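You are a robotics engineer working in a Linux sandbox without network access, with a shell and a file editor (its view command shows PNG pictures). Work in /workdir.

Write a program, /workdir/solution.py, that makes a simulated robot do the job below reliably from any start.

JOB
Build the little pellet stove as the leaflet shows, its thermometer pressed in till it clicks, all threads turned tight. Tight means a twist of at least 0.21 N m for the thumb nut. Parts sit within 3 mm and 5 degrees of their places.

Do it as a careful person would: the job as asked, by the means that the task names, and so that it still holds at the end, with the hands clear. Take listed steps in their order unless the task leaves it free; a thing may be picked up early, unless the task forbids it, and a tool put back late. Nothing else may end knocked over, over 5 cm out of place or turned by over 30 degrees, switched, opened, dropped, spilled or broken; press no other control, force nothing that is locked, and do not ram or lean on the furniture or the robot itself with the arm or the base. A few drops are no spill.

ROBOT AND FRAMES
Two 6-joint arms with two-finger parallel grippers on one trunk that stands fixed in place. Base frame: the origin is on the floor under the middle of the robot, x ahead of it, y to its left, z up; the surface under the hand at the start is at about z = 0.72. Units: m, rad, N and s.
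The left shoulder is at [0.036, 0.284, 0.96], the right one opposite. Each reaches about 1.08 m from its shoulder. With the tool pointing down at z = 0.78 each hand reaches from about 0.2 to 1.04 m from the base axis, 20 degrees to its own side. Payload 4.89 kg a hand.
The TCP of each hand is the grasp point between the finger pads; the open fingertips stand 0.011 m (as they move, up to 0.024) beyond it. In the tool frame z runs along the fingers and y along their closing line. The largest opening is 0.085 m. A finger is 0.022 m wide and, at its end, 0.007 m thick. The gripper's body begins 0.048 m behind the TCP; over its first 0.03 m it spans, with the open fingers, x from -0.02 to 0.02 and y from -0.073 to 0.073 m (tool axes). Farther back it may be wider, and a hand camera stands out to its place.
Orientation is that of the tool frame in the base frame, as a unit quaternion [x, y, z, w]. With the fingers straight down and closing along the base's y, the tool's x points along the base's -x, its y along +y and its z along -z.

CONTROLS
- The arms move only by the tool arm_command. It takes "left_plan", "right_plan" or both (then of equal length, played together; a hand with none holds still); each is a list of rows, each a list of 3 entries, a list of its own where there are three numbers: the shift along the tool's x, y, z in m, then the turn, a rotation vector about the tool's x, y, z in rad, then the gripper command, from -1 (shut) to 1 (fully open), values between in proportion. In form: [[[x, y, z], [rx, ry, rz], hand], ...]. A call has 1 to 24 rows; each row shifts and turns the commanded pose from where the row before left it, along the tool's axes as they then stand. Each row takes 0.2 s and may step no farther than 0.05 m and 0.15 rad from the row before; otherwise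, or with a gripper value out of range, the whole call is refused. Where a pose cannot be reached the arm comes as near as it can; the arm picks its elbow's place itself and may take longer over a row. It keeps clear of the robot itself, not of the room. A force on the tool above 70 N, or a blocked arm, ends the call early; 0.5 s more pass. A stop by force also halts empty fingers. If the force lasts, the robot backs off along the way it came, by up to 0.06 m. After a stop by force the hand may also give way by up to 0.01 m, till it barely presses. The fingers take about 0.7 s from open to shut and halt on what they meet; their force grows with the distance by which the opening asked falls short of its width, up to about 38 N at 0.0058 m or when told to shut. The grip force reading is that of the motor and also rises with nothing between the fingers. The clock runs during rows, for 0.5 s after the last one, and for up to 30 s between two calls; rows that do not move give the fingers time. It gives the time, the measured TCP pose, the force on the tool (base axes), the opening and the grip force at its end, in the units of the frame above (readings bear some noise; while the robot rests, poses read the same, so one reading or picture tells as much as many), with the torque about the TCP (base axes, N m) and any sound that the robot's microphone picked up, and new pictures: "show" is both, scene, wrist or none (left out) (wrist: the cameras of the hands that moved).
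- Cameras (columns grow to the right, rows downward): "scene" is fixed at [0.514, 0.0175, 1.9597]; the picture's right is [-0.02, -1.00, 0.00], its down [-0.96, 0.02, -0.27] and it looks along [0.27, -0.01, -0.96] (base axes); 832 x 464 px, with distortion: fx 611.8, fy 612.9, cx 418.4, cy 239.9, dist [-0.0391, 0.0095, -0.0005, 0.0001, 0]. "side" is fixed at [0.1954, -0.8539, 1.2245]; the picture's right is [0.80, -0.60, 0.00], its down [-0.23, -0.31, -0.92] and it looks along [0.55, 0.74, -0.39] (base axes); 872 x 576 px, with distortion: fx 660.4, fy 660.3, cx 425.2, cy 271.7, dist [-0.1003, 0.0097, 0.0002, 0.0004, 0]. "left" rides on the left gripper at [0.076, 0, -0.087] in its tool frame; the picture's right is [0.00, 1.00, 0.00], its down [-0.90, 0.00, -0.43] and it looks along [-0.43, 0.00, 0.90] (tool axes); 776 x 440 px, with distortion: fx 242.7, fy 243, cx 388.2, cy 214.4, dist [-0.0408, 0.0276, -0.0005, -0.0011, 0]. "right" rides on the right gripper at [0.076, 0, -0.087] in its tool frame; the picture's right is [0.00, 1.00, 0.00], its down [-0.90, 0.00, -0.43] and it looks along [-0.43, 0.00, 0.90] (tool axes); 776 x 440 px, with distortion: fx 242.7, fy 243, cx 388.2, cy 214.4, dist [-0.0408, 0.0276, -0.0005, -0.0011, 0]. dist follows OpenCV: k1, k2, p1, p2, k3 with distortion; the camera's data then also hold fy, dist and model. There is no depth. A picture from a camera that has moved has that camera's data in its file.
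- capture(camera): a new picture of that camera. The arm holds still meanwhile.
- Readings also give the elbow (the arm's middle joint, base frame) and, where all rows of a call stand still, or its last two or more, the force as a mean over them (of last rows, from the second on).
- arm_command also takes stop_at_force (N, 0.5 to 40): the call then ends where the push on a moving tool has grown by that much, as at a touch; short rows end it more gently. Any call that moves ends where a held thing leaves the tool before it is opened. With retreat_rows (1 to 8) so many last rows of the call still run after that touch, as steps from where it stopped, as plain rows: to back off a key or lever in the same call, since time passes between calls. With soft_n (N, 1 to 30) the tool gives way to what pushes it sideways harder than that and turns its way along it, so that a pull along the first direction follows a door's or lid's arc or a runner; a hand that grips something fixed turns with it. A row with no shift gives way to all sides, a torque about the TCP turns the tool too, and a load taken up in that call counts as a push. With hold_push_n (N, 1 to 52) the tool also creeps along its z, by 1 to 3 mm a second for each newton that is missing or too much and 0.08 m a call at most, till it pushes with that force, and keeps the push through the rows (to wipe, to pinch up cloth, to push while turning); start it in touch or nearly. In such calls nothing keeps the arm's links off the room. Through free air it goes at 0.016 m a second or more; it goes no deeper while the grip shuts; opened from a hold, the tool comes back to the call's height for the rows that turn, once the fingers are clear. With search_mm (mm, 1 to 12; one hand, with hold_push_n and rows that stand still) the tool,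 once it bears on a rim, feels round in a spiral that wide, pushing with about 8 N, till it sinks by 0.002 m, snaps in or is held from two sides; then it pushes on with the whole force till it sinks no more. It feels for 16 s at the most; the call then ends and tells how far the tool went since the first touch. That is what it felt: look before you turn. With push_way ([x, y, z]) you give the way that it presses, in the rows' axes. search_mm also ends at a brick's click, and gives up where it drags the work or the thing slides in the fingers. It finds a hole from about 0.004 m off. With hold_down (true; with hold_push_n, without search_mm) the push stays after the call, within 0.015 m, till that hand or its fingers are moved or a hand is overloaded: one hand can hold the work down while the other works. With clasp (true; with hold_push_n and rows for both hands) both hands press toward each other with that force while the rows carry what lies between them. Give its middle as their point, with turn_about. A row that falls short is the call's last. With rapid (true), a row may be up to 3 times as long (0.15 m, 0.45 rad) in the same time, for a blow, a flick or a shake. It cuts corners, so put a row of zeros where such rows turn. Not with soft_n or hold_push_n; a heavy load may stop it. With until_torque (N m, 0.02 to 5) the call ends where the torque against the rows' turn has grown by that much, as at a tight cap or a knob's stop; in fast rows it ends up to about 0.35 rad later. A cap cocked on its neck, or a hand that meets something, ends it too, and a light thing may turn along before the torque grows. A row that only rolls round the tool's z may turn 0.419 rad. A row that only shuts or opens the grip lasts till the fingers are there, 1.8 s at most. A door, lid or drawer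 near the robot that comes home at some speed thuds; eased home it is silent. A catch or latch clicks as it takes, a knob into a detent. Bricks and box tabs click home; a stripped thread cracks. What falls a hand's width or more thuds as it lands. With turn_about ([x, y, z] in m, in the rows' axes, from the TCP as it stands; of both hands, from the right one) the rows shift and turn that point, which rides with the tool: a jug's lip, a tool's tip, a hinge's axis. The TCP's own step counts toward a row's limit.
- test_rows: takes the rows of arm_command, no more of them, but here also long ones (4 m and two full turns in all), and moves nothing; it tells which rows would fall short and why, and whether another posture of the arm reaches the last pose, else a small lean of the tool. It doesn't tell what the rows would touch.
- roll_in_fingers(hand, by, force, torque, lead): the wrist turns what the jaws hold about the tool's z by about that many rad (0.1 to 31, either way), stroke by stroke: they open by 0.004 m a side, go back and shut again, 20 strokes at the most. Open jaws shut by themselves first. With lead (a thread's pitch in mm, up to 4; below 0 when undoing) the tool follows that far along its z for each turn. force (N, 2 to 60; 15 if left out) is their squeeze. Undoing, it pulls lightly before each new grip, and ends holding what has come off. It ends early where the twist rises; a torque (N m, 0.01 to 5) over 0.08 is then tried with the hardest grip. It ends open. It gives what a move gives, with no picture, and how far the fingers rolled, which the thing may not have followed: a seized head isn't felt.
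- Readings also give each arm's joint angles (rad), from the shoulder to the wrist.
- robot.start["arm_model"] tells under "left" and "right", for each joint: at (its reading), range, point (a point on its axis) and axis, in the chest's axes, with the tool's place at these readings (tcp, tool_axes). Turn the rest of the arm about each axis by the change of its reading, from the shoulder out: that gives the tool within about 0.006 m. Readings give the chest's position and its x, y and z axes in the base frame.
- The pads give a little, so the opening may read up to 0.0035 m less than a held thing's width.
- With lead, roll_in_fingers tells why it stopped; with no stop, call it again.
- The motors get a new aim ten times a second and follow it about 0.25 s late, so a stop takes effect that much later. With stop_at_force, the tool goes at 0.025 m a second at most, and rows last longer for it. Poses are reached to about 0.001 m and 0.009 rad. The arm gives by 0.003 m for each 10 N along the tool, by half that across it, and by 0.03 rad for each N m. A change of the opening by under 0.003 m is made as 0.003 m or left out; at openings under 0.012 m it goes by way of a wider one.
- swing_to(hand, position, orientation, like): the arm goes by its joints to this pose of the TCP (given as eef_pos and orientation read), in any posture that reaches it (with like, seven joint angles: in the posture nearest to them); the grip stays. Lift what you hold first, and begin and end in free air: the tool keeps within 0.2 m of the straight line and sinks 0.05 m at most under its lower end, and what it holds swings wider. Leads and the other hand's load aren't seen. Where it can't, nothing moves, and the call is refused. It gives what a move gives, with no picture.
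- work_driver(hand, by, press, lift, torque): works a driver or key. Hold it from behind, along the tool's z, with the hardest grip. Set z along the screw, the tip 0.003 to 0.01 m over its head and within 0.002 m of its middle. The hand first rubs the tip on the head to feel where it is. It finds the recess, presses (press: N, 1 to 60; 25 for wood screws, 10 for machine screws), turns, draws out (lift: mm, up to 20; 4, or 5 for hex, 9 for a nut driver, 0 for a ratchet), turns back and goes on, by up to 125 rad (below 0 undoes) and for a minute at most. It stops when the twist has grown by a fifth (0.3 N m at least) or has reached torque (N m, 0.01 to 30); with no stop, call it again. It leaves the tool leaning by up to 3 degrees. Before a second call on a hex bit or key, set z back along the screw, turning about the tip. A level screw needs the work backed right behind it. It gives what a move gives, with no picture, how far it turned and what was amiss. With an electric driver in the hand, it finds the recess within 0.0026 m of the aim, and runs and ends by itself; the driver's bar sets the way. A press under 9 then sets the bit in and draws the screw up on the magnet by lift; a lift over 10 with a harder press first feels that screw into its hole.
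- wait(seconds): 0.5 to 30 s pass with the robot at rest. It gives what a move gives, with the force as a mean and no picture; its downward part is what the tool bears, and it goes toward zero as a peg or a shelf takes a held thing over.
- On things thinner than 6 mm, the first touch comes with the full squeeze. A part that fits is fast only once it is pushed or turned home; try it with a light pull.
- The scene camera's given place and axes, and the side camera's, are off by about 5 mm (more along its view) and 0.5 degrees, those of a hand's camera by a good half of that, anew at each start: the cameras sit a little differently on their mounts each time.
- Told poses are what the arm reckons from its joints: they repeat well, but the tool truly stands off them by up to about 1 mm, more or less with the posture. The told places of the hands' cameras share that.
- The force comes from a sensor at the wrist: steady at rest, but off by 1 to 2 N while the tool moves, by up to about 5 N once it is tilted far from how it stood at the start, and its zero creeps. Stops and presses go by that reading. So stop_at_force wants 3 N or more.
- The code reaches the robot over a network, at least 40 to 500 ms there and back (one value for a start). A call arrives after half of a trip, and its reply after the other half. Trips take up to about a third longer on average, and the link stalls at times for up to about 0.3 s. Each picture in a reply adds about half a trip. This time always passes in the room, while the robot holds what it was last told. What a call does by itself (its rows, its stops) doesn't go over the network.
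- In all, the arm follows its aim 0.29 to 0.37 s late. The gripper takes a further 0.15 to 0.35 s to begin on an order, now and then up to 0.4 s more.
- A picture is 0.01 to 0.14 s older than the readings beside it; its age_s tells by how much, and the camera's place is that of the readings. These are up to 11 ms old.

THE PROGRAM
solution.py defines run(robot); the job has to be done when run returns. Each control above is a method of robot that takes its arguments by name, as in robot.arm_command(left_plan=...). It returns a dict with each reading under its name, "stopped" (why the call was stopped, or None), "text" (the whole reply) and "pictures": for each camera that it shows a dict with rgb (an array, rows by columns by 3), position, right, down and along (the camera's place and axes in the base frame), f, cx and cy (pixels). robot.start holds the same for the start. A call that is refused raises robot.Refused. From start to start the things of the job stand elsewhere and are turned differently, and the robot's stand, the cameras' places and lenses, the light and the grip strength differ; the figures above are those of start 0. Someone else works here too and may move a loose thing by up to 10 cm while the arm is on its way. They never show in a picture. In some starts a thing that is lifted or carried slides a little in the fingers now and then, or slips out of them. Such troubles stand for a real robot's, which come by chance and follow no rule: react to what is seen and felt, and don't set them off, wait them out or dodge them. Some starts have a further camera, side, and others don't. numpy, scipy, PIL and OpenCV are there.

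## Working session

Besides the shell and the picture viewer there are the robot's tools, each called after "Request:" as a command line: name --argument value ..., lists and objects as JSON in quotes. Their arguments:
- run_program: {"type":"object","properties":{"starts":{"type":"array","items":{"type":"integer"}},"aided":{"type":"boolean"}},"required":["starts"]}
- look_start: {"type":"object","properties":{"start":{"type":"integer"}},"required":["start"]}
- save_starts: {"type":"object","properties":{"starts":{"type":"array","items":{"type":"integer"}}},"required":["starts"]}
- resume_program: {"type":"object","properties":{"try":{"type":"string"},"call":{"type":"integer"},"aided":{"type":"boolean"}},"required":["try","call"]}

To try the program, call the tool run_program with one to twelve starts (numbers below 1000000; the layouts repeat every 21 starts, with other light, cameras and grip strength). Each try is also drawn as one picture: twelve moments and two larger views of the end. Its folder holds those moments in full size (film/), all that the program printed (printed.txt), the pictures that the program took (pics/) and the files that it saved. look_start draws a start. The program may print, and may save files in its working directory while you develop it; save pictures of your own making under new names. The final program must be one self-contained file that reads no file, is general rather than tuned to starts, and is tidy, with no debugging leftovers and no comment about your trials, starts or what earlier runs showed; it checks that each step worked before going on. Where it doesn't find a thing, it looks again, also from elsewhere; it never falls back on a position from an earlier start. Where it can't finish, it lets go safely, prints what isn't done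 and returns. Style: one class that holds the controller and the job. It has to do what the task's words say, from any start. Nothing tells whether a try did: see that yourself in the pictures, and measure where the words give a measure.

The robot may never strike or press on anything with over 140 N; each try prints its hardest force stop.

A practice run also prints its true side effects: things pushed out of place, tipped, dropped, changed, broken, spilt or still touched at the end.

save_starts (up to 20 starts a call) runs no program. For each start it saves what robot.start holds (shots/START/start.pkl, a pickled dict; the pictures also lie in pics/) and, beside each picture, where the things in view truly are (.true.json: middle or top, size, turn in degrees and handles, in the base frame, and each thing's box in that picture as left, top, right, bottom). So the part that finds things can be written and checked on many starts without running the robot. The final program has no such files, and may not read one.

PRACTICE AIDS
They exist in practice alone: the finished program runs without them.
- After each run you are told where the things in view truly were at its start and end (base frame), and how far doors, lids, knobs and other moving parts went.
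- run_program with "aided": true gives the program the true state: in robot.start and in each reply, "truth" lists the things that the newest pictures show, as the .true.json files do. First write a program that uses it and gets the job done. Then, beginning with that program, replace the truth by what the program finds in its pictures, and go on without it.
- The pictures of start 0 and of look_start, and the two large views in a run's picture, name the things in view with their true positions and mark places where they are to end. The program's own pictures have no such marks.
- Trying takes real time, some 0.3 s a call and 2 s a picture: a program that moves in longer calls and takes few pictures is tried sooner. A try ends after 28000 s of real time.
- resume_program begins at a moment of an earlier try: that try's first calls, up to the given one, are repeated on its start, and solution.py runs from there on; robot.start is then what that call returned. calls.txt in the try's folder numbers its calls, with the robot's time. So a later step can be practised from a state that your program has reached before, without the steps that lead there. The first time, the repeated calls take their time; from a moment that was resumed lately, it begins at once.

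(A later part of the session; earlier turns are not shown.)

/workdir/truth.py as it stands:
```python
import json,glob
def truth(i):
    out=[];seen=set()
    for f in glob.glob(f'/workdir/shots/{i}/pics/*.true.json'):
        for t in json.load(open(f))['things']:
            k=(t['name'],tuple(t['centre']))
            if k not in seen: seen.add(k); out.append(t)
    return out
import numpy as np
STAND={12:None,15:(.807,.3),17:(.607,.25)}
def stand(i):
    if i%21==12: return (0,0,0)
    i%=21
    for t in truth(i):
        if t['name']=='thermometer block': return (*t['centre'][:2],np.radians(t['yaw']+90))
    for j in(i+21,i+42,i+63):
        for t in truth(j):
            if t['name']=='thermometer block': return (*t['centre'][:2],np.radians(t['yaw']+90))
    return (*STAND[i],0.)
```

```bash
cd /workdir; cat src/f_job.py
```

```text
    # ------------------------------------------------------------ planning

    def opening_for(self, hand, thing, pose, grasp, margins=(0.03, 0.018, 0.01), room=0.002):
        """The widest of these openings with which the hand comes clear to a grasp of the thing at this pose, and shuts."""
        tool, room = pose @ grasp.pose, min(room, grasp.room)
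        way = [tool @ frame(Z * -back) for back in np.linspace(0, BACK, 4)] + [shifted(tool, Z * LIFT)]
        gap = partial(self.clearance, hand, without=[thing])
        for opening in np.minimum(WIDEST, grasp.width + np.array((0.015,) if grasp.skew else margins)):
            if gap(way, opening) > room and all(gap([tool], width) > room / 2 for width in np.arange(grasp.width, opening, 0.008)):
                return opening
        return None

    def pickings(self, thing, pose, goals, most_lean=STEEPEST):
        """The ways (hand, grasp, goals) to take a thing at this pose and tip it as the goals lie, the easiest first."""
        options, goals = grasps(thing.name, bool(has_fallen(pose))), np.array(goals)
        tools = pose @ np.array([grasp.pose for grasp in options])
        slopes = -np.array([grasp.held[:3, 2] for grasp in options]) @ goals[:, 2, :3].T
        leans = np.arccos(np.clip([-tools[:, 2, 2], slopes.max(1)], -1, 1))
        crowding = np.zeros(len(options))
        for (shape, place), side in product(self.scenery(thing), (1, -1)):
            if apart(place, pose) < 0.1 + size(shape.high):
                fingers = tools @ np.array([(0, side * (grasp.width / 2 + 0.015), 0.018, 1) for grasp in options])[..., None]
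                crowding += 15 * (0.025 - distance(shape, carry(inverse(place), fingers[:, :3, 0]))).clip(0, 0.02)
        ways = [(options[k].cost + 3 * leans[:, k].max() + crowding[k] + arm.strain + 0.3 * bearing(hand, pose[:3, 3])[1], hand, k)
                for hand, k in product(SIDES, np.flatnonzero(leans.max(0) < most_lean + 0.09)) if (arm := posture(hand, tools[k]))]
        for _, hand, k in sorted(ways):
            arm = arm_balls(hand, tools[k])
            if np.min(distance(thing.shape, carry(inverse(pose), arm[:, :3])) - arm[:, 3]) > 0.003:
                yield hand, options[k], goals[slopes[k] > slopes[k].max() - 0.005]

    def plan(self, thing, goals, pose=None, most_lean=STEEPEST, above=0.04, look_ahead=False):
        """A hand, a grasp and one of the goals, such that the thing can be taken and put there; None if there is none."""
        pose = thing.pose if pose is None else pose
        for hand, grasp, fitting in self.pickings(thing, pose, goals, most_lean):
            arms = [(posture(hand, shifted(goal @ grasp.held, Z * above)), goal) for goal in fitting]
            ends = [goal for arm, goal in sorted((a for a in arms if a[0] and a[0].strain < 0.4), key=lambda a: a[0].strain)]
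            opening = ends and self.opening_for(hand, thing, pose, grasp)
            holding = Record(pose=grasp.held, width=grasp.width, room=grasp.room, skew=0)
            for goal in ends if opening else ():
                if look_ahead or self.opening_for(hand, thing, goal, holding, (RELEASE,), 0.0005):
                    return Record(hand=hand, grasp=grasp, opening=opening, goal=goal)
        return None

    def takers(self, thing, pose, rest):
        """The hands that can take the thing at this pose in such a way that it may be set down as rest says."""
        hands = set()
        for hand, grasp, _ in islice(self.pickings(thing, pose, self.alike(thing.name, rest)), 400):
            if hand not in hands and self.opening_for(hand, thing, pose, grasp):
                hands.add(hand)
                yield hand

    @staticmethod
    def alike(name, pose):
        """The poses in which the part looks just as in this one."""
        sides = LIKE_SIDES.get(name, 1)
        return [pose @ frame(turn=Z * 2 * np.pi * k / sides) for k in range(sides)]

    # ------------------------------------------------------------ handling

    def take(self, thing, make_plan):
        """Grips a thing as make_plan says, following it if it has been moved. Gives the plan; None if there is none."""
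        self.errand, balked = None, 0
        for _ in range(8):
            if not thing.known:
                self.search(thing)
            plan, expected = make_plan(), thing.pose
            if not plan:
                return None
            LOG('take', thing.name, plan.hand, 'lean', round(np.degrees(lean_of(thing.pose @ plan.grasp.pose))), 'skew', round(np.degrees(plan.grasp.skew)), 'width', plan.grasp.width, 'open', round(plan.opening, 3)) #D
            self.use(plan.hand)
            self.opening[self.hand] = plan.opening
            before = thing.pose @ plan.grasp.pose @ frame(Z * -BACK)
            tricky = thing.name in ('guard', 'nut') or has_fallen(thing.pose) or lean_of(before) > 0.5
            views = self.look_across(before) if tricky else []
            self.travel(before)
            views.append(self.look())
            if not self.find_near(thing, views[-1]):
                thing.known = False
                continue
            if len(views) > 1:
                pose, sureness = self.rate(thing, views, thing.pose)
                LOG('  both', round(sureness, 2), POSE(pose), TRUE(thing.name, pose)) #D
                thing.pose = pose if sureness > 0.45 else thing.pose
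            if (apart(thing.pose, expected) < 0.012 and angle_between(thing.pose, expected) < 0.12
                    and self.opening_for(self.hand, thing, thing.pose, plan.grasp, [plan.opening - plan.grasp.width], 0.001)):
                if self.close_on(thing, plan.grasp, balked < 2):
                    return plan
                balked += 1
                thing.known = balked % 3 > 0
        raise RuntimeError(f'the {thing.name} could not be gripped')

    def is_between_fingers(self, thing):
        pose, share = fit([self.look()], thing.shape, thing.pose, (0.01, 0.01, 0.001, 0, 0, 0.03), self.scenery(thing),
                          (10, 5, 2.5, 1.5))
        LOG('  last look', round(share, 2), POSE(inverse(thing.pose) @ pose)) #D
        return share > 0.33 and apart(pose, thing.pose) < 0.004

    def close_on(self, thing, grasp, look_first):
        """Goes in to the grasp and closes the fingers with their full force. If the thing isn't there, backs out again."""
        opening, tool = self.opening[self.hand], thing.pose @ grasp.pose
        self.move(tool @ frame(Z * -0.04))
        if not self.move(tool, 0.005, stop_at_force=8) and (not look_first or self.is_between_fingers(thing)):
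            self.set_fingers(grasp.width - 0.007 if grasp.width > 0.02 else 0.0)
            slide = carry(inverse(self.tool), tool[:3, 3]) * (1, 0, 1)
            if grasp.skew:
                LOG('  jammed', self.width, self.force) #D
                self.move(shifted(self.tool, Z * 0.1 * grasp.skew), 0.004)
            LOG('  width', self.width, POSE(inverse(tool) @ self.tool)) #D
            if abs(self.width - grasp.width) < 0.0028:
                self.load, self.in_hand, self.held_width = thing, frame(slide) @ inverse(grasp.held), self.width
                thing.taken_at = thing.pose
                return True
            self.set_fingers(opening)
        LOG('  backing out', self.reply['stopped']) #D
        self.move(tool @ frame(Z * -BACK))
        return False

    def lift(self, height=LIFT):
        in_slot = self.load.name in PLATE_PLACES and tilt_of(self.load.pose) < 0.2
        self.move(shifted(self.tool, (self.load.pose[:3, 2] if in_slot else Z) * height), 0.006)

    def check_hold(self, view):
        """Finds how the load truly sits between the fingers: about as it did before, unless it has clearly slid."""
        load, pivot = self.load, self.tool @ frame(Z * (fingertip(self.width) - 0.008))
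        fits = [fit([view], load.shape, load.pose, (shift, 0.0004, shift, 0.002, turn, 0.002), (), reaches, pivot=pivot)
                for shift, turn, reaches in ((0.0006, 0.004, (3, 2, 1.5)), (0.004, 0.06, (9, 5, 3, 2, 1.5)))]
        pose, share = fits[fits[1][1] > fits[0][1] + 0.05]
        LOG('  hold', *(f'{s:.2f} ' + POSE(inverse(pivot) @ p @ inverse(load.pose) @ pivot) for p, s in fits), 'F', self.force) #D
        if share > 0.3:
            turned = read_needle(view, pose) if load.name == 'thermometer' else pose
            load.pose = turned if angle_between(turned, pose) < 0.3 else pose
            self.in_hand = inverse(self.tool) @ load.pose

    def back_off(self):
        self.move(drawn_in(self.hand, self.tool @ frame(Z * -BACK)))

    def bring_fingertips(self, poses):
        """Brings a shut hand to the first of these poses that one reaches with ease, and gives that pose."""
        for pose in poses:
            for hand in self.hands_for(pose[:3, 3]):
                if (arm := posture(hand, pose)) and arm.strain < 0.12 and self.clearance(hand, [pose], 0.0) > 0.004:
                    self.use(hand)
                    self.set_fingers(0.0)
                    self.travel(pose)
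                    return pose
        raise RuntimeError('no hand gets its fingertips there')

    def put_down(self, goal):
        """Sets the load down. Unless it then stands upright, it has to be found anew."""
        thing = self.load
        self.travel(shifted(goal, Z * 0.03) @ inverse(self.in_hand))
        self.check_hold(self.look())
        self.move(shifted(goal, Z * 0.004) @ inverse(self.in_hand), 0.005, stop_at_force=6)
        self.move(shifted(goal, Z * -0.004) @ inverse(self.in_hand), CREEPING, stop_at_force=4)
        self.release(self.held_width + 0.012)
        thing.pose = thing.taken_at = goal
        self.back_off()
        thing.known = not has_fallen(goal) and self.find_near(thing, self.look())

    def free_spots(self, thing, rest, hands, keep_clear=()):
        """Poses for a thing that lies as rest says on the bare table, off the other things and the lanes in keep_clear.

        Near and roomy ones come first. A part that has fallen is also brought well within reach of these hands.
        """
        def radius(spot):
            return min(bearing(hand, spot)[1] for hand in hands)

        def remoteness(option):
            spot, margin = option
            return size(spot - thing.pose[:3, 3]) + 3 * fallen * max(0, radius(spot) - 0.62) + 0.015 / margin

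        fallen = has_fallen(thing.pose)
        pitch, border, margins = (0.04, 0.07, (0.06, 0.035, 0.018)) if fallen else (0.02, 0.04, (0.035, 0.018))
        spots = carry(self.table, [(x, y, 0) for x in np.arange(-0.36, 0.2, pitch) for y in np.arange(-0.56, 0.57, pitch)])
        turns = np.radians([0, 30, -30, 60, -60, 90, -90, 120, -120, 150, -150, 180]) + yaw_of(thing.pose)
        outlines = [(turn, footprint(thing.shape, [flat(0, 0, turn) @ rest], 0))
                    for turn in turns[:1 if thing.name in ROUND and not has_fallen(rest) else None]]
        taken = {margin: [footprint(shape, [pose], margin) for shape, pose in self.scenery(thing)]
                 + [footprint(shape, poses, margin + 0.01) for shape, poses in keep_clear] for margin in margins}
        options = product([spot for spot in spots if radius(spot) < 1.0], margins)
        for (spot, margin), (turn, outline) in product(sorted(options, key=remoteness), outlines):
            own = outline + spot[:2].astype(np.float32)
            corners = carry(inverse(self.table), np.insert(own[:, 0], 2, TABLE, 1))[:, :2]
            if np.all(abs(corners) < np.subtract(TABLE_HALF, border)) and not any(overlap(own, other) for other in taken[margin]):
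                yield flat(*spot[:2], turn) @ rest

    def transfer(self, thing, make_plan):
        plan = self.take(thing, make_plan)
        if not plan:
            raise RuntimeError(f'the {thing.name} is out of reach')
        LOG('park', thing.name, POSE(plan.goal), 'tilt', round(np.degrees(tilt_of(plan.goal))), 'lean', round(np.degrees(lean_of(plan.goal @ plan.grasp.held)))) #D
        self.lift()
        self.put_down(plan.goal)

    def park(self, thing, is_handy, keep_clear=()):
        """Moves a part to a free spot from which it can be fitted, or a fallen one at least a stage toward that."""
        def can_reach_stage(pose, rest):
            spots = [flat(*middle_of(thing.shape, pose)[:2], turn) @ rest for turn in np.arange(8) * np.pi / 4]
            goals = [goal for spot in spots[:8 if has_fallen(rest) else 1] for goal in self.alike(thing.name, spot)]
            return any(self.takers(thing, pose, rest)) and self.plan(thing, goals, pose)

        def leads_on(better, pose):
            tips_over = better and all(abs(tilt_of(pose) - tilt_of(fall)) > 0.01 for fall in FALLS[thing.name])
            return tips_over or is_handy(pose) or any(can_reach_stage(pose, rest) for rest in better)

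        def make_plan():
            stages = STAGES[thing.name] if has_fallen(thing.pose) else STAGES[thing.name][:1]
            for stage, rest in enumerate(stages):
                if hands := list(self.takers(thing, thing.pose, rest)):
                    spots = islice(self.free_spots(thing, rest, hands, keep_clear), 200 if has_fallen(rest) else 1500)
                    for pose in islice(filter(partial(leads_on, stages[:stage]), spots), 20):
                        if plan := self.plan(thing, self.alike(thing.name, pose)):
                            return plan
            return None

        self.transfer(thing, make_plan)

    def make_handy(self, thing, is_handy, keep_clear=()):
        """Brings a part where it can be taken for its step. Thermometer and guard don't stand on the bare table."""
        if thing.name == 'thermometer':
            self.stow(thing)
        elif thing.name != 'guard':
            self.park(thing, is_handy, keep_clear)
        elif has_fallen(thing.pose):
            self.transfer(thing, lambda: self.plan(thing, [self.base.pose @ GUARD_PROP]))
        else:
            self.draw_rack(thing, is_handy)

    def draw_rack(self, guard, is_handy):
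        """Grips the guard askew, as the arm is too short to grip it squarely, and draws its rack a little nearer by it."""
        rack = self.named('rack')[0]

        def make_plan():
            way = unit((shoulder(self.hands_for(guard.pose[:3, 3])[0]) - guard.pose[:3, 3]) * (1, 1, 0))
            moves = product(np.arange(0.015, 0.041, 0.005), np.radians([0, 10, -10, 20, -20]))
            for length, turn in sorted(moves, key=lambda move: move[0] + 0.05 * abs(move[1])):
                motion = frame(rack.pose[:3, 3] + way * length, Z * turn) @ frame(-rack.pose[:3, 3])
                plan = is_handy(shifted(motion @ guard.pose, way * -0.005))
                for skew in np.radians([3, -3, 6, -6, 9, -9, 12, -12, 15, -15]) if plan else ():
                    askew = plan.grasp.pose @ frame(turn=X * skew)
                    grasp = Record(**{**vars(plan.grasp), 'pose': askew, 'held': askew})
                    opening = self.opening_for(plan.hand, guard, guard.pose, grasp, (0.018,))
                    if opening:
                        LOG('  draw rack', length, turn, skew) #D
                        return Record(hand=plan.hand, grasp=grasp, opening=opening, motion=motion,
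                                      end=motion @ guard.pose @ plan.grasp.pose)
            return None

        plan = self.take(guard, make_plan)
        if not plan:
            raise RuntimeError('the guard is out of reach')
        before = self.load.pose
        self.move(plan.end, 0.002)
        self.release(plan.opening)
        guard.pose = before
        for thing in self.things:
            if thing is rack or (thing.name in PLATE_PLACES and not on_table(thing.shape, thing.pose)):
                thing.pose = plan.motion @ thing.pose
        self.back_off()

    # ------------------------------------------------------------ the base

    def is_handy(self, thing, place, pose):
        """Whether a part at this pose can easily be brought to its seats, with the base standing as place says."""
        return all(self.plan(thing, self.alike(step.name, (place.first if k < HOOD_STEP else place.last) @ step.place), pose,
                             min(step.most_lean, HANDY_LEAN), look_ahead=True)
                   for k, step in enumerate(STEPS) if step.name == thing.name)

    def awkwardness(self, step, base_pose):
        """A cost that grows with how far a hand has to lean to reach the seat, and if that hand can't fetch the part."""
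        top = base_pose @ step.place @ frame(Z * (step.above + SHAPES[step.name].high[2]))
        costs, off_centre = [1.0], -0.05 * Y * (step.name == 'guard')
        for hand, lean in product(SIDES, np.radians([0, 7.5, 15, 22.5, 30])):
            axis = X if step.name == 'guard' else np.append(direction(bearing(hand, top[:3, 3])[0] - yaw_of(top) - np.pi / 2), 0)
            arms = (posture(hand, top @ frame(off_centre * side, axis * lean * side) @ DOWN) for side in (1, -1))
            fetches = all(bearing(hand, thing.pose[:3, 3])[1] < 1.08 for thing in self.named(step.name))
            cost = 0.2 * lean ** 2 + (0 if fetches else 1 if step.name == 'guard' else 0.06)
            if cost < min(costs) and lean <= step.most_lean and any(arm and arm.elbow > 0.35 for arm in arms):
                costs.append(cost)
        return min(costs)

    def blockers(self, lane):
        """The things that are too near to a base that slides through these poses, and what it costs to move them."""
        back, found, cost = inverse(np.array(lane)), [], 0.0
        for thing in self.things:
            fixed = thing.name in ('stand', 'rack', 'hood') or not on_table(thing.shape, thing.pose)
            margin = 0.008 if fixed else 0.012 if thing.name in ('brick', 'grate') else 0.025
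            if thing is not self.base and min(apart(pose, thing.pose) for pose in lane) < 0.22 + size(thing.shape.high):
                points = carry(thing.pose, thing.shape.points[::3])
                local = (points @ back[:, :3, :3].transpose(0, 2, 1) + back[:, None, :3, 3]).reshape(-1, 3)
                if distance(BASE_SHADOW, local).min() < margin:
                    found.append(thing)
                    cost += 9 if fixed else 0.2 if thing.name == 'thermometer' else 0.06
        return found, cost

    def work_place(self):
        """The best places for the base: the first one, to which it is drawn, and the last one, near to where it stood.

        The guard topples in its slot when the base slides, so the base is in its last place before the hood goes on.
        """
        def strain(pose, steps):
            return sum(self.awkwardness(step, pose) for step in steps)

        ends = [self.home @ frame(np.append((0.002 - STRAY) * direction(angle), 0), Z * turn)
                for angle, turn in product(np.radians([0, 15, -15, 30, -30]), np.radians([0, 5, -5, 10, -10, 15, -15]))]
        end = min(ends, key=lambda end: strain(end, STEPS[HOOD_STEP:]) + self.blockers([end])[1] + 0.1 * angle_between(end, self.home))
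        drags = product((0, -0.06, 0.06), np.radians(np.arange(-30, 31, 15)), np.arange(0.011, 0.2, 0.01))
        best = Record(cost=np.inf)
        for offset, angle, length in sorted([(0, 0, 0), *drags], key=lambda drag: drag[2]):
            first = dragged(self.base.pose, offset, angle, length)
            last = first if apart(first, self.home) < STRAY else end
            lane = line(self.base.pose, first) + line(first, last)
            blockers, cost = self.blockers(lane) if length else ([], 0.0)
            way = carry(inverse(first), last[:3, 3])
            cost += 0.3 * length + 0.1 * angle_between(first, self.home) + 9 * (angle_between(first, self.home) > SWING)
            cost += 0 if last is first else 0.15 + 9 * (way[0] < 0.03 or abs(pushing_offset(first, last)) > 0.05)
            for k, step in list(enumerate(STEPS))[GUARD_STEP:]:
                cost += self.awkwardness(step, first if k < HOOD_STEP else last) if cost < best.cost else 0
            if cost < best.cost:
                best = Record(cost=cost, first=first, last=last, lane=lane, offset=offset, blockers=blockers)
        LOG('work place', round(best.cost, 2), POSE(inverse(self.home) @ best.first), POSE(inverse(self.home) @ best.last), best.offset, [t.name for t in best.blockers]) #D
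        return best

    def draw_near(self):
        """Draws the base toward the robot if the hands would else have to lean too far."""
        def make_plan():
            plan = self.plan(self.base, [place.first @ aside], self.base.pose @ aside, 0.3, look_ahead=True)
            if plan:
                plan.grasp = Record(**{**vars(plan.grasp), 'pose': aside @ plan.grasp.pose, 'held': aside @ plan.grasp.held})
            return plan

        place = self.work_place()
        self.last_place, aside = place.last, frame(Y * place.offset)
        if apart(place.first, self.base.pose) < 0.005:
            return
        for thing in place.blockers:
            self.make_handy(thing, partial(self.is_handy, thing, place), [(self.base.shape, place.lane)])
        plan = self.take(self.base, make_plan)
        if not plan:
            raise RuntimeError('the base is out of reach')
        self.move(place.first @ inverse(self.in_hand), 0.004)
        LOG('  dragged', self.force, self.moment, self.reply['stopped']) #D
        self.release(plan.opening)
        self.base.pose = ground_of(self.base.pose)
        self.back_off()
        self.find_base()
        LOG('  now', POSE(inverse(self.home) @ self.base.pose), POSE(inverse(place.first) @ self.base.pose)) #D
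        if apart(self.base.pose, place.lane[0]) > 0.06:
            self.calibrate()

    def push_back(self):
        """Pushes the base back near to where it stood, with the shut fingers on the front edge of its plate."""
        for _ in range(7):
            if self.home is None or apart(self.base.pose, self.home) < STRAY + 0.003:
                return
            start = self.base.pose
            goal = self.last_place if apart(start, self.last_place) > 0.015 else shifted(start, 0.012 * start[:3, 0])
            offset = np.clip(pushing_offset(start, goal), -0.07, 0.07)
            stop = between(start, goal, 1 / np.ceil(apart(start, goal) / 0.045))
            stroke = (stop - start)[:3] @ (-0.147, offset, 0, 1)
            tips = [frame((-0.147, offset, 0.0235), Y * -lean) @ DOWN @ frame((0.011, 0, -fingertip(0.0))) for lean in (0.6, 0.4, 0.25)]
            ahead = start[:3, 0]
            touch = shifted(self.bring_fingertips(shifted(start @ pose, 0.015 * Z - 0.012 * ahead) for pose in tips), 0.012 * ahead - 0.015 * Z)
            self.move(shifted(touch, -0.012 * ahead), 0.005, stop_at_force=8)
            self.move(touch, 0.004)
            self.move(shifted(touch, stroke + 0.006 * ahead), 0.004)
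            LOG('  pushed', offset, self.force, self.reply['stopped']) #D
            self.base.pose = stop
            self.move(shifted(self.tool, -0.016 * ahead), 0.005)
            self.back_off()
            self.find_base()
            LOG('back', POSE(inverse(self.home) @ self.base.pose), POSE(inverse(stop) @ self.base.pose)) #D
        raise RuntimeError('the base does not go back to its place')
```

```bash
cd /workdir; cat src/g_seat.py
```

```text
    # ------------------------------------------------------------ the steps

    def host_of(self, step):
        """What the step's part goes on: the stove as far as it is built, or the thermometer's stand."""
        return self.named('stand')[0] if step.on == 'stand' else self.base

    def seat_of(self, step):
        return self.host_of(step).pose @ step.place

    def over_seat(self, step, height):
        """The tool's pose that has the load this high over its seat."""
        return self.seat_of(step) @ frame(Z * height) @ self.turn @ inverse(self.in_hand)

    def misfit(self, step, pose):
        """How far a pose is from the step's seat: the shift and the angle."""
        seat = self.seat_of(step)
        angle = (np.arccos(min(1.0, pose[:3, 2] @ seat[:3, 2])) if step.name in ROUND
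                 else min(angle_between(pose, each) for each in self.alike(step.name, seat)))
        return carry(inverse(seat), pose[:3, 3]), angle

    def goals_of(self, step):
        """The poses in which the step's part may be let go. On the hood, the thermometer's dial is to face the front."""
        seat = shifted(self.seat_of(step), Z * step.drop)
        return [seat] if (step.name, step.on) == ('thermometer', 'hood') else self.alike(step.name, seat)

    def measure(self, step, views):
        """Brings the host's pose up to date by the very part that the step's part sits on. Tells how well that shows."""
        host = self.host_of(step)
        shape, pose = SHAPES[step.on], host.pose @ PLACES[step.on]
        others = self.scenery(host) + [(SHAPES[s.name], self.seat_of(s)) for s in self.done if s.name != step.on]
        if max(visible_edges(view, shape, pose, others).part for view in views) < 0.1:
            return 1.0
        found, share = fit(views, shape, pose, (0.001, 0.001, 0, 0, 0, 0.005 * (step.on not in ROUND)), others)
        LOG('  parent', step.on, round(share, 2), POSE(inverse(pose) @ found)) #D
        if share > 0.35:
            host.pose = found @ inverse(PLACES[step.on])
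        return share

    def fetch(self, step):
        """Takes a part for the step, by way of a handier spot if need be. One that has dropped into its seat is left there."""
        def errand(pose):
            return FALLEN_FRONT if step.name == 'front' and has_fallen(pose) else step

        def make_plan(thing):
            if has_fallen(thing.pose) and step.on != 'stand' and step.name not in PLATE_PLACES:
                return None
            return self.plan(thing, self.goals_of(errand(thing.pose)), most_lean=step.most_lean, above=step.above)

        def effort(thing):
            if not thing.known or thing.pose[2, 3] > TABLE + 0.02 or has_fallen(thing.pose):
                return -9
            plan = make_plan(thing)
            return plan.grasp.cost + 3 * lean_of(plan.grasp.pose) - plan.opening if plan else 9

        def is_handy(pose):
            most_lean = 0.9 if has_fallen(pose) and step.name in ('front', 'thermometer') else HANDY_LEAN
            return self.plan(thing, self.goals_of(errand(pose)), pose, min(step.most_lean, most_lean), step.above)

        loose = self.named(step.name)
        thing = min(loose, key=effort) if len(loose) > 1 else loose[0]
        for _ in range(6):
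            if not thing.known:
                self.search(thing)
                shift, angle = self.misfit(step, thing.pose)
                if step.name != 'nut' and size(shift[:2]) < 0.003 and shift[2] < step.short - step.drop + 0.003 and angle < 0.07:
                    return thing
            if step.name in BULKY and not overlap(*(footprint(t.shape, [t.pose], 0) for t in (thing, self.base))) and (
                    plan := make_plan(thing)):
                self.measure(step, [self.find_base([plan.hand])])
            if plan := self.take(thing, partial(make_plan, thing)):
                self.errand = errand(thing.pose)
                self.turn = frame(turn=Z * yaw_of(inverse(self.seat_of(step)) @ plan.goal))
                self.lift(LIFT if on_table(thing.shape, thing.pose) or has_fallen(thing.pose) else step.above)
                return thing
            (self.park if step.on == 'stand' else self.make_handy)(thing, is_handy)
        raise RuntimeError(f'the {step.name} can not be brought to its place')

    def height_over(self, step):
        return self.misfit(step, self.load.pose)[0][2]

    def lower(self, step, force):
        """Lowers the load till it is in place or bears with this force."""
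        beyond = -step.drop if step.drop else 0.003 + 0.0003 * force - step.short
        self.move(shifted(self.tool, -Z * (self.height_over(step) + beyond)), 0.0015, stop_at_force=force)
        LOG('  lowered', 'F', self.force, 'M', self.moment, self.misfit(step, self.load.pose)[0] * 1e3) #D

    def push_down(self, force, **options):
        self.stand(hold_push_n=force, push_way=(-Z @ self.tool[:3, :3]).tolist(), **options)

    def approach(self, step):
        """Carries the load over its seat, following the host if it has been moved."""
        for _ in range(3):
            seat = self.seat_of(step)
            self.travel(self.over_seat(step, step.above))
            view = self.look()
            self.check_hold(view)
            if step.name in BULKY or (self.measure(step, [view]) > 0.2 and apart(seat, self.seat_of(step)) < 0.003):
                return
            if not self.find_near(self.host_of(step), view):
                break
        raise RuntimeError(f'the {step.on} does not show where it should be')

    def feel(self):
        """Gives a function that tells how the force, and the moment about a point over the load, change from now on."""
        self.nudge()
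        force, moment = self.force, self.moment
        lever = self.tool[:3, 3] - (*self.load.pose[:2, 3], self.tool[2, 3] + SENSOR_BACK)
        return lambda: (self.force - force, self.moment - moment + np.cross(lever, self.force - force))

    def probe(self, step, depth, offsets):
        """Feels the load down by this depth, a millimetre at a time. Where it bears on a rim, it tries the next offset (mm)."""
        untried = list(np.array(offsets) @ self.seat_of(step)[:3, :2].T)
        here, change, level = np.zeros(3), self.feel(), self.height_over(step) - depth
        self.nudge(-Z * 2 * MM)
        for _ in range(100):
            force, moment = change()
            away = np.cross(moment, Z) / max(0.1, size(moment))
            LOG('    probe', here, self.misfit(step, self.load.pose)[0] * 1e3, force, np.cross(Z, moment)) #D
            if force[2] < 1.5 and size(moment) < 0.1:
                if self.height_over(step) < level:
                    return
                self.nudge(-Z * MM)
            elif force @ away < -0.3 - max(0, force[2]) / 2:
                self.nudge(-0.6 * MM * away - 0.4 * MM * Z * (self.height_over(step) > level))
            elif untried:
                there = untried.pop(np.argmin([size(o) + 0.5 * size(o - here) - (o - here) @ away for o in untried]))
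                self.nudge(Z * (1.5 + 0.3 * force[2].clip(1, 8)) * MM, (there - here) * MM)
                here = there
            else:
                return

    def slot_in(self, step):
        """Leads a plate into its slot by one corner, so that only one measure at a time has to be felt out."""
        def slanted(end):
            corner = frame(Y * end * self.load.shape.high[1])
            over = frame((0, -0.005 * end, step.depth + 0.007)) @ corner @ frame(turn=X * -SLANT * end) @ inverse(corner)
            return self.seat_of(step) @ over @ self.turn

        def ease(end):
            tool = slanted(end) @ inverse(self.in_hand)
            arm = posture(self.hand, tool)
            gap = self.clearance(self.hand, [tool], self.width, without=[self.load])
            return arm.elbow + 100 * min(0.005, gap) + 3 * end * carry(inverse(self.seat_of(step)), tool[:3, 3])[1] if arm else -9

        end = max((1, -1), key=ease)
        self.settle(slanted(end))
        self.probe(step, 0.012, [(side * x, 0) for x in (0.7, 1.4, 2.1, 2.8, 3.5) for side in (1, -1)])
        way, change = self.seat_of(step)[:3, 1] * end, self.feel()
        for _ in range(10):
            self.nudge(way * MM)
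            LOG('    slide', self.misfit(step, self.load.pose)[0] * 1e3, *change()) #D
            if change()[1] @ np.cross(Z, way) > 0.25:
                break
        self.nudge(way * -0.7 * MM)
        self.move(shifted(self.tool, -0.007 * self.load.pose[:3, 2]), CREEPING, stop_at_force=5)
        LOG('    sunk', self.misfit(step, self.load.pose)[0] * 1e3, *change()) #D
        corner = carry(self.load.pose, Y * end * self.turn[1, 1] * self.load.shape.high[1])
        self.move(frame(corner, self.seat_of(step)[:3, 0] * SLANT * end) @ frame(-corner) @ self.tool, CREEPING, stop_at_force=5)
        LOG('    levelled', self.misfit(step, self.load.pose)[0] * 1e3, *change()) #D

    def rub_in(self, step):
        """Lets the load bear lightly and rubs it to and fro, lane by lane, till it has sunk past its rims."""
        along, aside = self.seat_of(step)[:3, :2].T * MM
        change = self.feel()
        for lane in (0, 0, 1, -2, 3, -4, 5, -6, 3):
            while change()[0][2] < 2.5:
                if self.height_over(step) < step.narrows:
                    return
                self.nudge(-Z * MM)
                LOG('    probe', np.array([0, lane, 0]), self.misfit(step, self.load.pose)[0] * 1e3, change()[0], np.cross(Z, change()[1])) #D
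            self.nudge(aside * lane, *[along] * 3, *[-along] * 6, *[along] * 3)
            LOG('  rubbed', lane, self.misfit(step, self.load.pose)[0] * 1e3, *change()) #D

    def set_snug(self, step):
        """Slides the load over to the side that it is to rest against."""
        way, change = self.seat_of(step)[:3, :3] @ step.snug, self.feel()
        for _ in range(4):
            self.nudge(way * MM)
            LOG('    snug', self.misfit(step, self.load.pose)[0] * 1e3, *change()) #D
            if change()[1] @ np.cross(Z, way) > 0.07:
                break

    def insert(self, step):
        """Brings the load to its seat by sight and into it by feel."""
        for _ in range(3):
            self.move(self.over_seat(step, step.depth + 0.008), 0.005, stop_at_force=6)
            view = self.look()
            self.check_hold(view)
            if step.name not in BULKY:
                self.measure(step, [view])
            self.settle(self.over_seat(step, step.depth + 0.006) @ self.in_hand)
            offsets = [offset for offset in product(range(-3, 4), repeat=2) if 0 < size(offset) <= 3.2]
            if step.name == 'guard':
                self.slot_in(step)
            elif step.name == 'hood':
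                self.probe(step, 0.0095, offsets)
                self.rub_in(step)
            elif step.name not in ROUND:
                self.probe(step, self.height_over(step) - step.narrows, offsets)
            if step.snug.any() and self.height_over(step) < step.depth - 0.002:
                self.move(shifted(self.tool, Z * min(0, step.short + 0.002 - self.height_over(step))), 0.0015, stop_at_force=4)
                self.set_snug(step)
            for force in (4, step.push):
                self.lower(step, force)
                if step.name in ROUND and self.height_over(step) > max(step.depth - 0.003, step.short + 0.002):
                    self.push_down(step.push, search_mm=3)
                    LOG('  searched', 'F', self.force, self.misfit(step, self.load.pose)[0] * 1e3) #D
                if self.height_over(step) < step.short + 0.002:
                    break
            self.check_hold(self.look())
            shift, angle = self.misfit(step, self.load.pose)
            LOG('  before release', shift * 1e3, round(np.degrees(angle), 1)) #D
            if size(shift[:2]) < 0.0045 and shift[2] < step.short + (0.002 if step.drop else 0.003) and angle < 0.07:
                return
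            self.move(shifted(self.tool, Z * (step.depth + 0.008 - shift[2])), 0.003)
        raise RuntimeError(f'the {step.name} does not go into its place')

    def screw_down(self, step):
        """Turns the nut down its stud till it is tight."""
        nut, self.load = self.load, None
        for _ in range(5):
            self.note(self.robot.roll_in_fingers(hand=self.hand, by=31, force=15, torque=NUT_TORQUE, lead=NUT_PITCH))
            nut.pose = self.tool @ self.in_hand
            LOG('  rolled', self.reply['fingers rolled'], self.misfit(step, nut.pose)[0] * 1e3) #D
            height, tight = self.misfit(step, nut.pose)[0][2], 'rose to the torque' in self.reply['text']
            if tight or height < -0.004:
                break
        self.release(self.held_width + RELEASE)
        self.back_off()
        if not tight or abs(height) > 0.004:
            raise RuntimeError('the nut does not come tight on the hood')
        nut.pose = self.seat_of(step)

    def click_home(self, step, thermometer):
        """Presses the thermometer in with the shut fingertips, ever harder, till it clicks."""
        dial = carry(self.seat_of(step), Z * thermometer.shape.high[2])
        pose = self.bring_fingertips(frame(dial + Z * 0.025, Z * heading) @ frame(turn=Y * lean) @ DOWN @ frame(Z * -fingertip(0.0))
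                                     for lean in (0, 0.15, 0.3) for heading in np.arange(12) * np.pi / 6)
        self.move(shifted(pose, Z * -0.025), 0.0015, stop_at_force=4)
        clicked = False
        for force in (15, 25, 35, 44, 52):
            self.push_down(force, rows=8)
            height = carry(self.tool, Z * fingertip(0.0))[2] - dial[2]
            LOG('  pressed', force, round(height * 1e3, 1), self.force, [l for l in self.reply['text'].splitlines() if 'heard' in l]) #D
            clicked = any(sound in self.reply['text'] for sound in ('snap', 'click')) or height < 0.001
            if clicked:
                break
        self.move(shifted(self.tool, Z * 0.03), 0.005)
        self.back_off()
        self.set_fingers(WIDEST)
        if not clicked:
            raise RuntimeError('the thermometer does not click home')
        thermometer.pose = self.seat_of(step)

    def check_seat(self, thing, step):
        """Looks from two sides whether the part sits in its place. If so, it counts as part of the stove from now on."""
        views = [self.look()]
        views += self.look_across(self.tool)
        self.measure(step, views)
        seat, others, turns = self.seat_of(step), self.scenery(thing), step.name not in ROUND
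        start = min(self.alike(step.name, seat), key=partial(angle_between, thing.pose))
        sway = 0.04 if step.name in PLATE_PLACES else 0.002
        _, in_place = fit(views, thing.shape, start, (0.0007, 0.0007, 0.0003, 0.002, sway, 0.005 * turns), others, (4, 2, 1.5))
        pose, share = fit(views, thing.shape, start, (0.004, 0.004, 0.005, 0.08, 0.08, 0.04 * turns), others, (14, 8, 4, 2.5, 1.5))
        shift, angle = self.misfit(step, pose)
        LOG('  seat', step.name, round(in_place, 2), round(share, 2), shift * 1e3, round(np.degrees(angle), 1), TRUE(step.name, pose)) #D
        astray = share > in_place + 0.1 and (size(shift[:2]) > 0.0035 or shift[2] > 0.003)
        if astray or max(in_place, share) < 0.35:
            thing.pose, thing.known = pose, share > 0.4
            raise RuntimeError(f'the {step.name} does not sit right')
        self.things = [t for t in self.things if t is not thing]
        self.done.append(step)
        self.base.shape = model(self.base.shape.solids + [moved(s, step.place[:3, 3]) for s in thing.shape.solids], 5)

    def bring(self, step):
        """Puts a part where the step says, and gives it."""
        thing = self.load or self.fetch(step)
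        if not self.load:
            return thing
        step = self.errand
        self.approach(step)
        self.insert(step)
        if step.name == 'nut':
            self.screw_down(step)
        else:
            self.release(self.held_width + RELEASE)
            thing.pose = shifted(thing.pose, Z * -step.drop)
            self.back_off()
        return thing

    def stow(self, thermometer):
        """Puts the thermometer into its stand, since it would topple on the bare table."""
        if size(self.misfit(STOW_THERMOMETER, thermometer.pose)[0]) < 0.005:
            raise RuntimeError('the thermometer is out of reach in its stand')
        self.persist(self.bring, STOW_THERMOMETER)
        thermometer.known = self.find_near(thermometer, self.look())

    def sway_of_guard(self):
        """Looks from the front how far the guard's top edge stands behind the middle of its slot."""
        step, shape = STEPS[GUARD_STEP], SHAPES['guard']
        self.measure(step, [view := self.find_base(reaches=(0.22, 0.27, 0.33))])
        others = [(SHAPES['base'], self.base.pose)] + [(SHAPES[s.name], self.seat_of(s)) for s in self.done if s is not step]
        pose, share = fit([view], shape, self.seat_of(step), (0.0005, 0.001, 0.0003, 0, 0.06, 0.003), others, (9, 5, 2.5, 1.5))
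        LOG('  sway', round(share, 2), carry(inverse(self.seat_of(step)) @ pose, Z * shape.high[2]) * 1e3, TRUE('guard', pose)) #D
        if share < 0.4:
            raise RuntimeError('the guard does not show in its slot')
        return carry(inverse(self.seat_of(step)) @ pose, Z * shape.high[2])[0]

    def right_guard(self):
        """The guard's slot lets it lean too far, so the shut fingertips nudge its top edge till it stands upright."""
        for nudges_left in (3, 2, 1, 0):
            sway = self.sway_of_guard()
            if abs(sway) < (0.0016 if nudges_left > 1 else 0.003):
                return
            if not nudges_left:
                raise RuntimeError('the guard keeps leaning')
            side, seat = np.sign(sway), self.seat_of(STEPS[GUARD_STEP])
            touch = frame((0.011 * -side, 0, 0.004 * (1 + side) - fingertip(0.0)))
            tips = [seat @ frame((0.0011 * side, 0, 0.049 + 0.003 * side), Y * -lean) @ DOWN @ touch for lean in (0.15, 0.3, 0.45, 0.6)]
            aside = 0.009 * side * seat[:3, 0]
            start = self.bring_fingertips(shifted(pose, aside + 0.025 * Z) for pose in tips)
            self.move(shifted(start, -0.025 * Z), 0.005, stop_at_force=4)
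            if not self.reply['stopped']:
                self.move(shifted(start, -0.025 * Z - aside), 0.0007, stop_at_force=4)
            self.move(shifted(self.tool, 0.5 * aside), CREEPING)
            self.move(start, 0.005)
            self.back_off()

    def install(self, step):
        thing = self.bring(step)
        if step.name == 'thermometer':
            self.click_home(step, thing)
        self.check_seat(thing, step)

    # ------------------------------------------------------------ the whole job

    def recover(self, step=None):
        """Gets the hand clear after a setback and sets down its load, unless that can't stand and its step is to be tried again."""
        thing = self.load
        if not thing:
            self.set_fingers(max(self.width, self.opening[self.hand]))
        elif thing is self.base:
            self.release(self.held_width + 0.02)
            self.back_off()
        else:
            self.lift()
            if not (step and self.errand and step.on == self.errand.on and thing.name in ('thermometer', *PLATE_PLACES)):
                spots = (spot for rest in STAGES[thing.name] for spot in islice(self.free_spots(thing, rest, [self.hand]), 300))
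                poses = (pose for spot in spots for pose in self.alike(thing.name, spot)
                         if tilt_of(pose @ inverse(self.in_hand) @ DOWN) < STEEPEST
                         and self.clearance(self.hand, [pose @ inverse(self.in_hand)], self.width + 0.012, without=[thing]) > 0.001)
                goal = next(poses, None)
                if goal is None:
                    raise RuntimeError(f'there is no room to set the {thing.name} down')
                self.put_down(goal)

    def persist(self, action, *arguments):
        """Tries an action up to five times, and gets clear after each setback."""
        for attempts_left in range(4, -1, -1):
            try:
                if attempts_left < 4:
                    self.recover(*arguments)
                return action(*arguments)
            except (RuntimeError, self.robot.Refused) as setback:
                LOG('SETBACK', setback); SAVE(self, 'setback') #D
                if not attempts_left:
                    raise
                print(f'{setback}; trying again')

    def work(self):
        try:
            self.persist(self.survey)
            SAVE(self, 'survey') #D
            self.persist(self.draw_near)
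            SAVE(self, 'near') #D
            for step in STEPS[len(self.done):]:
                if step is STEPS[HOOD_STEP]:
                    self.persist(self.push_back)
                    self.persist(self.right_guard)
                    SAVE(self, 'righted') #D
                self.persist(self.install, step)
                SAVE(self, f'step {len(self.done) - 1} {step.name}') #D
            LOG('tilts', [(t['name'], t['tilt']) for t in DEV.truth if t['tilt']]) #D
            print('The stove is built.')
        except (RuntimeError, self.robot.Refused) as failure:
            print(f'Stopped because {failure}. Not done: {", ".join(step.name for step in STEPS[len(self.done):])}.')
        for action in (self.recover, self.push_back, self.rest):
            try:
                action()
            except (RuntimeError, self.robot.Refused) as failure:
                print(f'While getting clear: {failure}.')


def run(robot):
    StoveBuilder(robot).work()
```

```bash
cd /workdir; cat tmp/off.py; cat tmp/t16.py; cat lg.sh; cat py; cat tmp/z2.py
```

```text
import sys,glob,pickle,time; sys.path.insert(0,'/workdir')
exec(''.join(open(f).read() for f in sorted(glob.glob('/workdir/src/[a-y]*.py')))+open('/workdir/src/z_dev.py').read())
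from truth import *
def LOG(*a): pass
def tpose(t):
    k=NAMES[t['name']]; sh=SHAPES[k]; P=flat(*t['centre'][:2],np.radians(t['yaw']+90),t['centre'][2])@frame(turn=Y*-np.radians(t['tilt']))
    mid=(sh.low+sh.high)/2
    if k=='cowl': mid=np.array([0,0,.0225])
    return k,P@frame(-mid)
def world(i):
    b=StoveBuilder(Record(start=pickle.load(open(f'/workdir/shots/{i}/start.pkl','rb'))))
    s=stand(i)
    if i%21==12: home=flat(.58,-.6,np.radians(-46))
    else: home=flat(*s)@frame((.1265,-.17,0))
    b.base=b.add('base',home); b.base.seated=True; b.table=b.home=home
    b.add('stand',home@frame((-.1265,.17,0)))
    T={}
    for j in (i,i+21,i+42,i+63):
        for t in truth(j):
            if t['name'] in NAMES and NAMES[t['name']]!='stand' and not any(n==t['name'] and size(np.subtract(c,t['centre']))<.012 for n,c in T): T[t['name'],tuple(t['centre'])]=t
    for t in T.values():
        k,P=tpose(t); b.add(k,P if k in PLATE_PLACES else ground_of(P))
    if b.named('guard'): b.add('rack',ground_of(b.named('guard')[0].pose@inverse(PLATE_PLACES['guard'])))
    for hand in SIDES:
        poses = (b.rest_pose(hand, heading * SIDES[hand]) for heading in np.arange(-0.3, -1.2, -0.15))
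        b.rests[hand] = next((p for p in poses if b.clearance(hand, [p], WIDEST) > 0.035), b.rests[hand])
    return b
def state(run,n):
    b=StoveBuilder(Record(start=pickle.load(open('/workdir/shots/0/start.pkl','rb'))))
    c,d=pickle.load(open(f'/workdir/runs/{run}/state_{n}.pkl','rb')); b.__dict__.update(d)
    for t in b.things: t.shape=SHAPES[t.name]; t.taken_at=t.pose
    b.done=STEPS[:len(b.done)]
    b.base.shape = model(BASE + [moved(s, st.place[:3, 3]) for st in b.done for s in SHAPES[st.name].solids], 5)
    return b
def snap(run,n):
    d=pickle.load(open(f'/workdir/runs/{run}/snaps/{n:04d}.pkl','rb'))
    b=StoveBuilder(Record(start=pickle.load(open('/workdir/shots/0/start.pkl','rb'))))
    b.hand,b.tools,b.width,b.in_hand,b.table=d['hand'],d['tools'],d['width'],d['in_hand'],d['table']; b.done=STEPS[:d['done']]
    for name,pose,known,held in d['things']:
        t=b.add(name,pose); t.known=known
        if held: b.load=t
        if name=='base': b.base=t; t.shape=model(BASE + [moved(s, st.place[:3, 3]) for st in b.done for s in SHAPES[st.name].solids], 5)
    v=Record(**d['view']); v.image=cv2.imread(f'/workdir/runs/{run}/snaps/{n:04d}.png')[...,::-1].astype('f4')+12.5
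    v.hands=[(gripper(round(min(WIDEST,b.width),3)),b.tools[h]) for h in ([b.hand] if d['camera'] in SIDES else SIDES)]
    b.mounts[d['camera']]=v.mount; DEV.truth=d['truth']
    return b,v
exec(open('/workdir/tmp/off.py').read())
for i in (map(int,sys.argv[1:]) if sys.argv[1:] else range(21)):
    b=world(i); t0=time.time(); p=b.work_place(); t1=time.time()-t0
    out=[]
    rel=[inverse(b.home)@q for q in (p.first,p.last)]
    for k,step in list(enumerate(STEPS))[3:]:
        seat=(p.first if k<6 else p.last)@step.place
        th=b.named(step.name)
        if not th: out.append('?'); continue
        pls=[b.plan(t,[seat] if step.name=='thermometer' else b.alike(step.name,shifted(seat,Z*step.drop)),None,step.most_lean,step.above,True) for t in th]
        pl=next((x for x in pls if x),None)
        out.append(step.name[:3]+(':%s%d'%(pl.hand[0],round(np.degrees(lean_of(pl.grasp.held)))) if pl else ':--')+('@%d'%(pl.grasp.pose[1,3]*1e3) if pl and step.name=='guard' else ''))
    print(i,'%.2f'%p.cost,*['(%d %d %d)'%(*(r[:2,3]*1e3),np.degrees(yaw_of(r))) for r in rel[:1+(p.first is not p.last)]],p.offset,[t.name[:5] for t in p.blockers],'%.0fs'%t1,' '.join(out),flush=True)
#!/bin/bash
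# lg.sh RUN [from-call] [to-call]; V=1 verbose
awk -v f=${2:-0} -v t=${3:-99999} '{n=substr($1,2)+0; if (n>=f && n<=t) print}' runs/$1/log.txt | { if [ -z "$V" ]; then grep -vE "    probe|    snug|last look|  width|miss |\* arm_command \{'stop_at_force': (4|10|18|25)\}|\* arm_command \{'hold_push|\* roll_in"; else cat; fi; } | sed -e "s/the force on the tool changed by as much as was asked.*/force/" -e 's/ | -\?0.00 -\?0.00 / | /g' -e 's/ tilt 0//' -e 's/; the commanded.*//' | cut -c1-${W:-170}
#!/bin/bash
PYTHONPATH=/workdir:/workdir/tmp:$PYTHONPATH exec python3 "$@"
class Clumsy(StoveBuilder):
    fuse = None; chance = .5; only = None
    def lift(self, *a):
        key = (len(self.done), self.load.name); self.dropped = getattr(self, 'dropped', set()); self.rng = getattr(self, 'rng', None) or np.random.default_rng(int(abs(self.middle[1]) * 1e6) + int(self.base.pose[0, 3] * 1e6))
        self.fuse = None
        if key not in self.dropped and (self.only is None or self.load.name in self.only):
            self.dropped.add(key)
            if self.rng.random() < (self.chance * .5 if self.load.name == 'brick' else self.chance): self.fuse = int(self.rng.integers(12, 36))
        return StoveBuilder.lift(self, *a)
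    def play(self, rows, **options):
        if self.load and self.fuse is not None and not options.get('hold_push_n'):
            if self.fuse < len(rows):
                k, self.fuse = self.fuse, None; wide = min(1, 2 * (self.held_width + .014) / WIDEST - 1); lost, self.load = self.load, None
                rows = rows[:k] + [[r[0], r[1], wide] for r in (rows[k:k + 3] + [[STILL, STILL, 0]] * 3)[:4]]
                StoveBuilder.play(self, rows); lost.pose = self.tool @ self.in_hand; lost.known = False
                LOG('INJECTED', lost.name, POSE(lost.pose), 'height', round((lowest(lost.shape, lost.pose) - TABLE) * 1e3))
                self.opening[self.hand] = self.width
                raise RuntimeError(f'the {lost.name} slipped out of the fingers')
            self.fuse -= len(rows)
        return StoveBuilder.play(self, rows, **options)
def run(robot):
    Clumsy(Counting(robot)).work()
```

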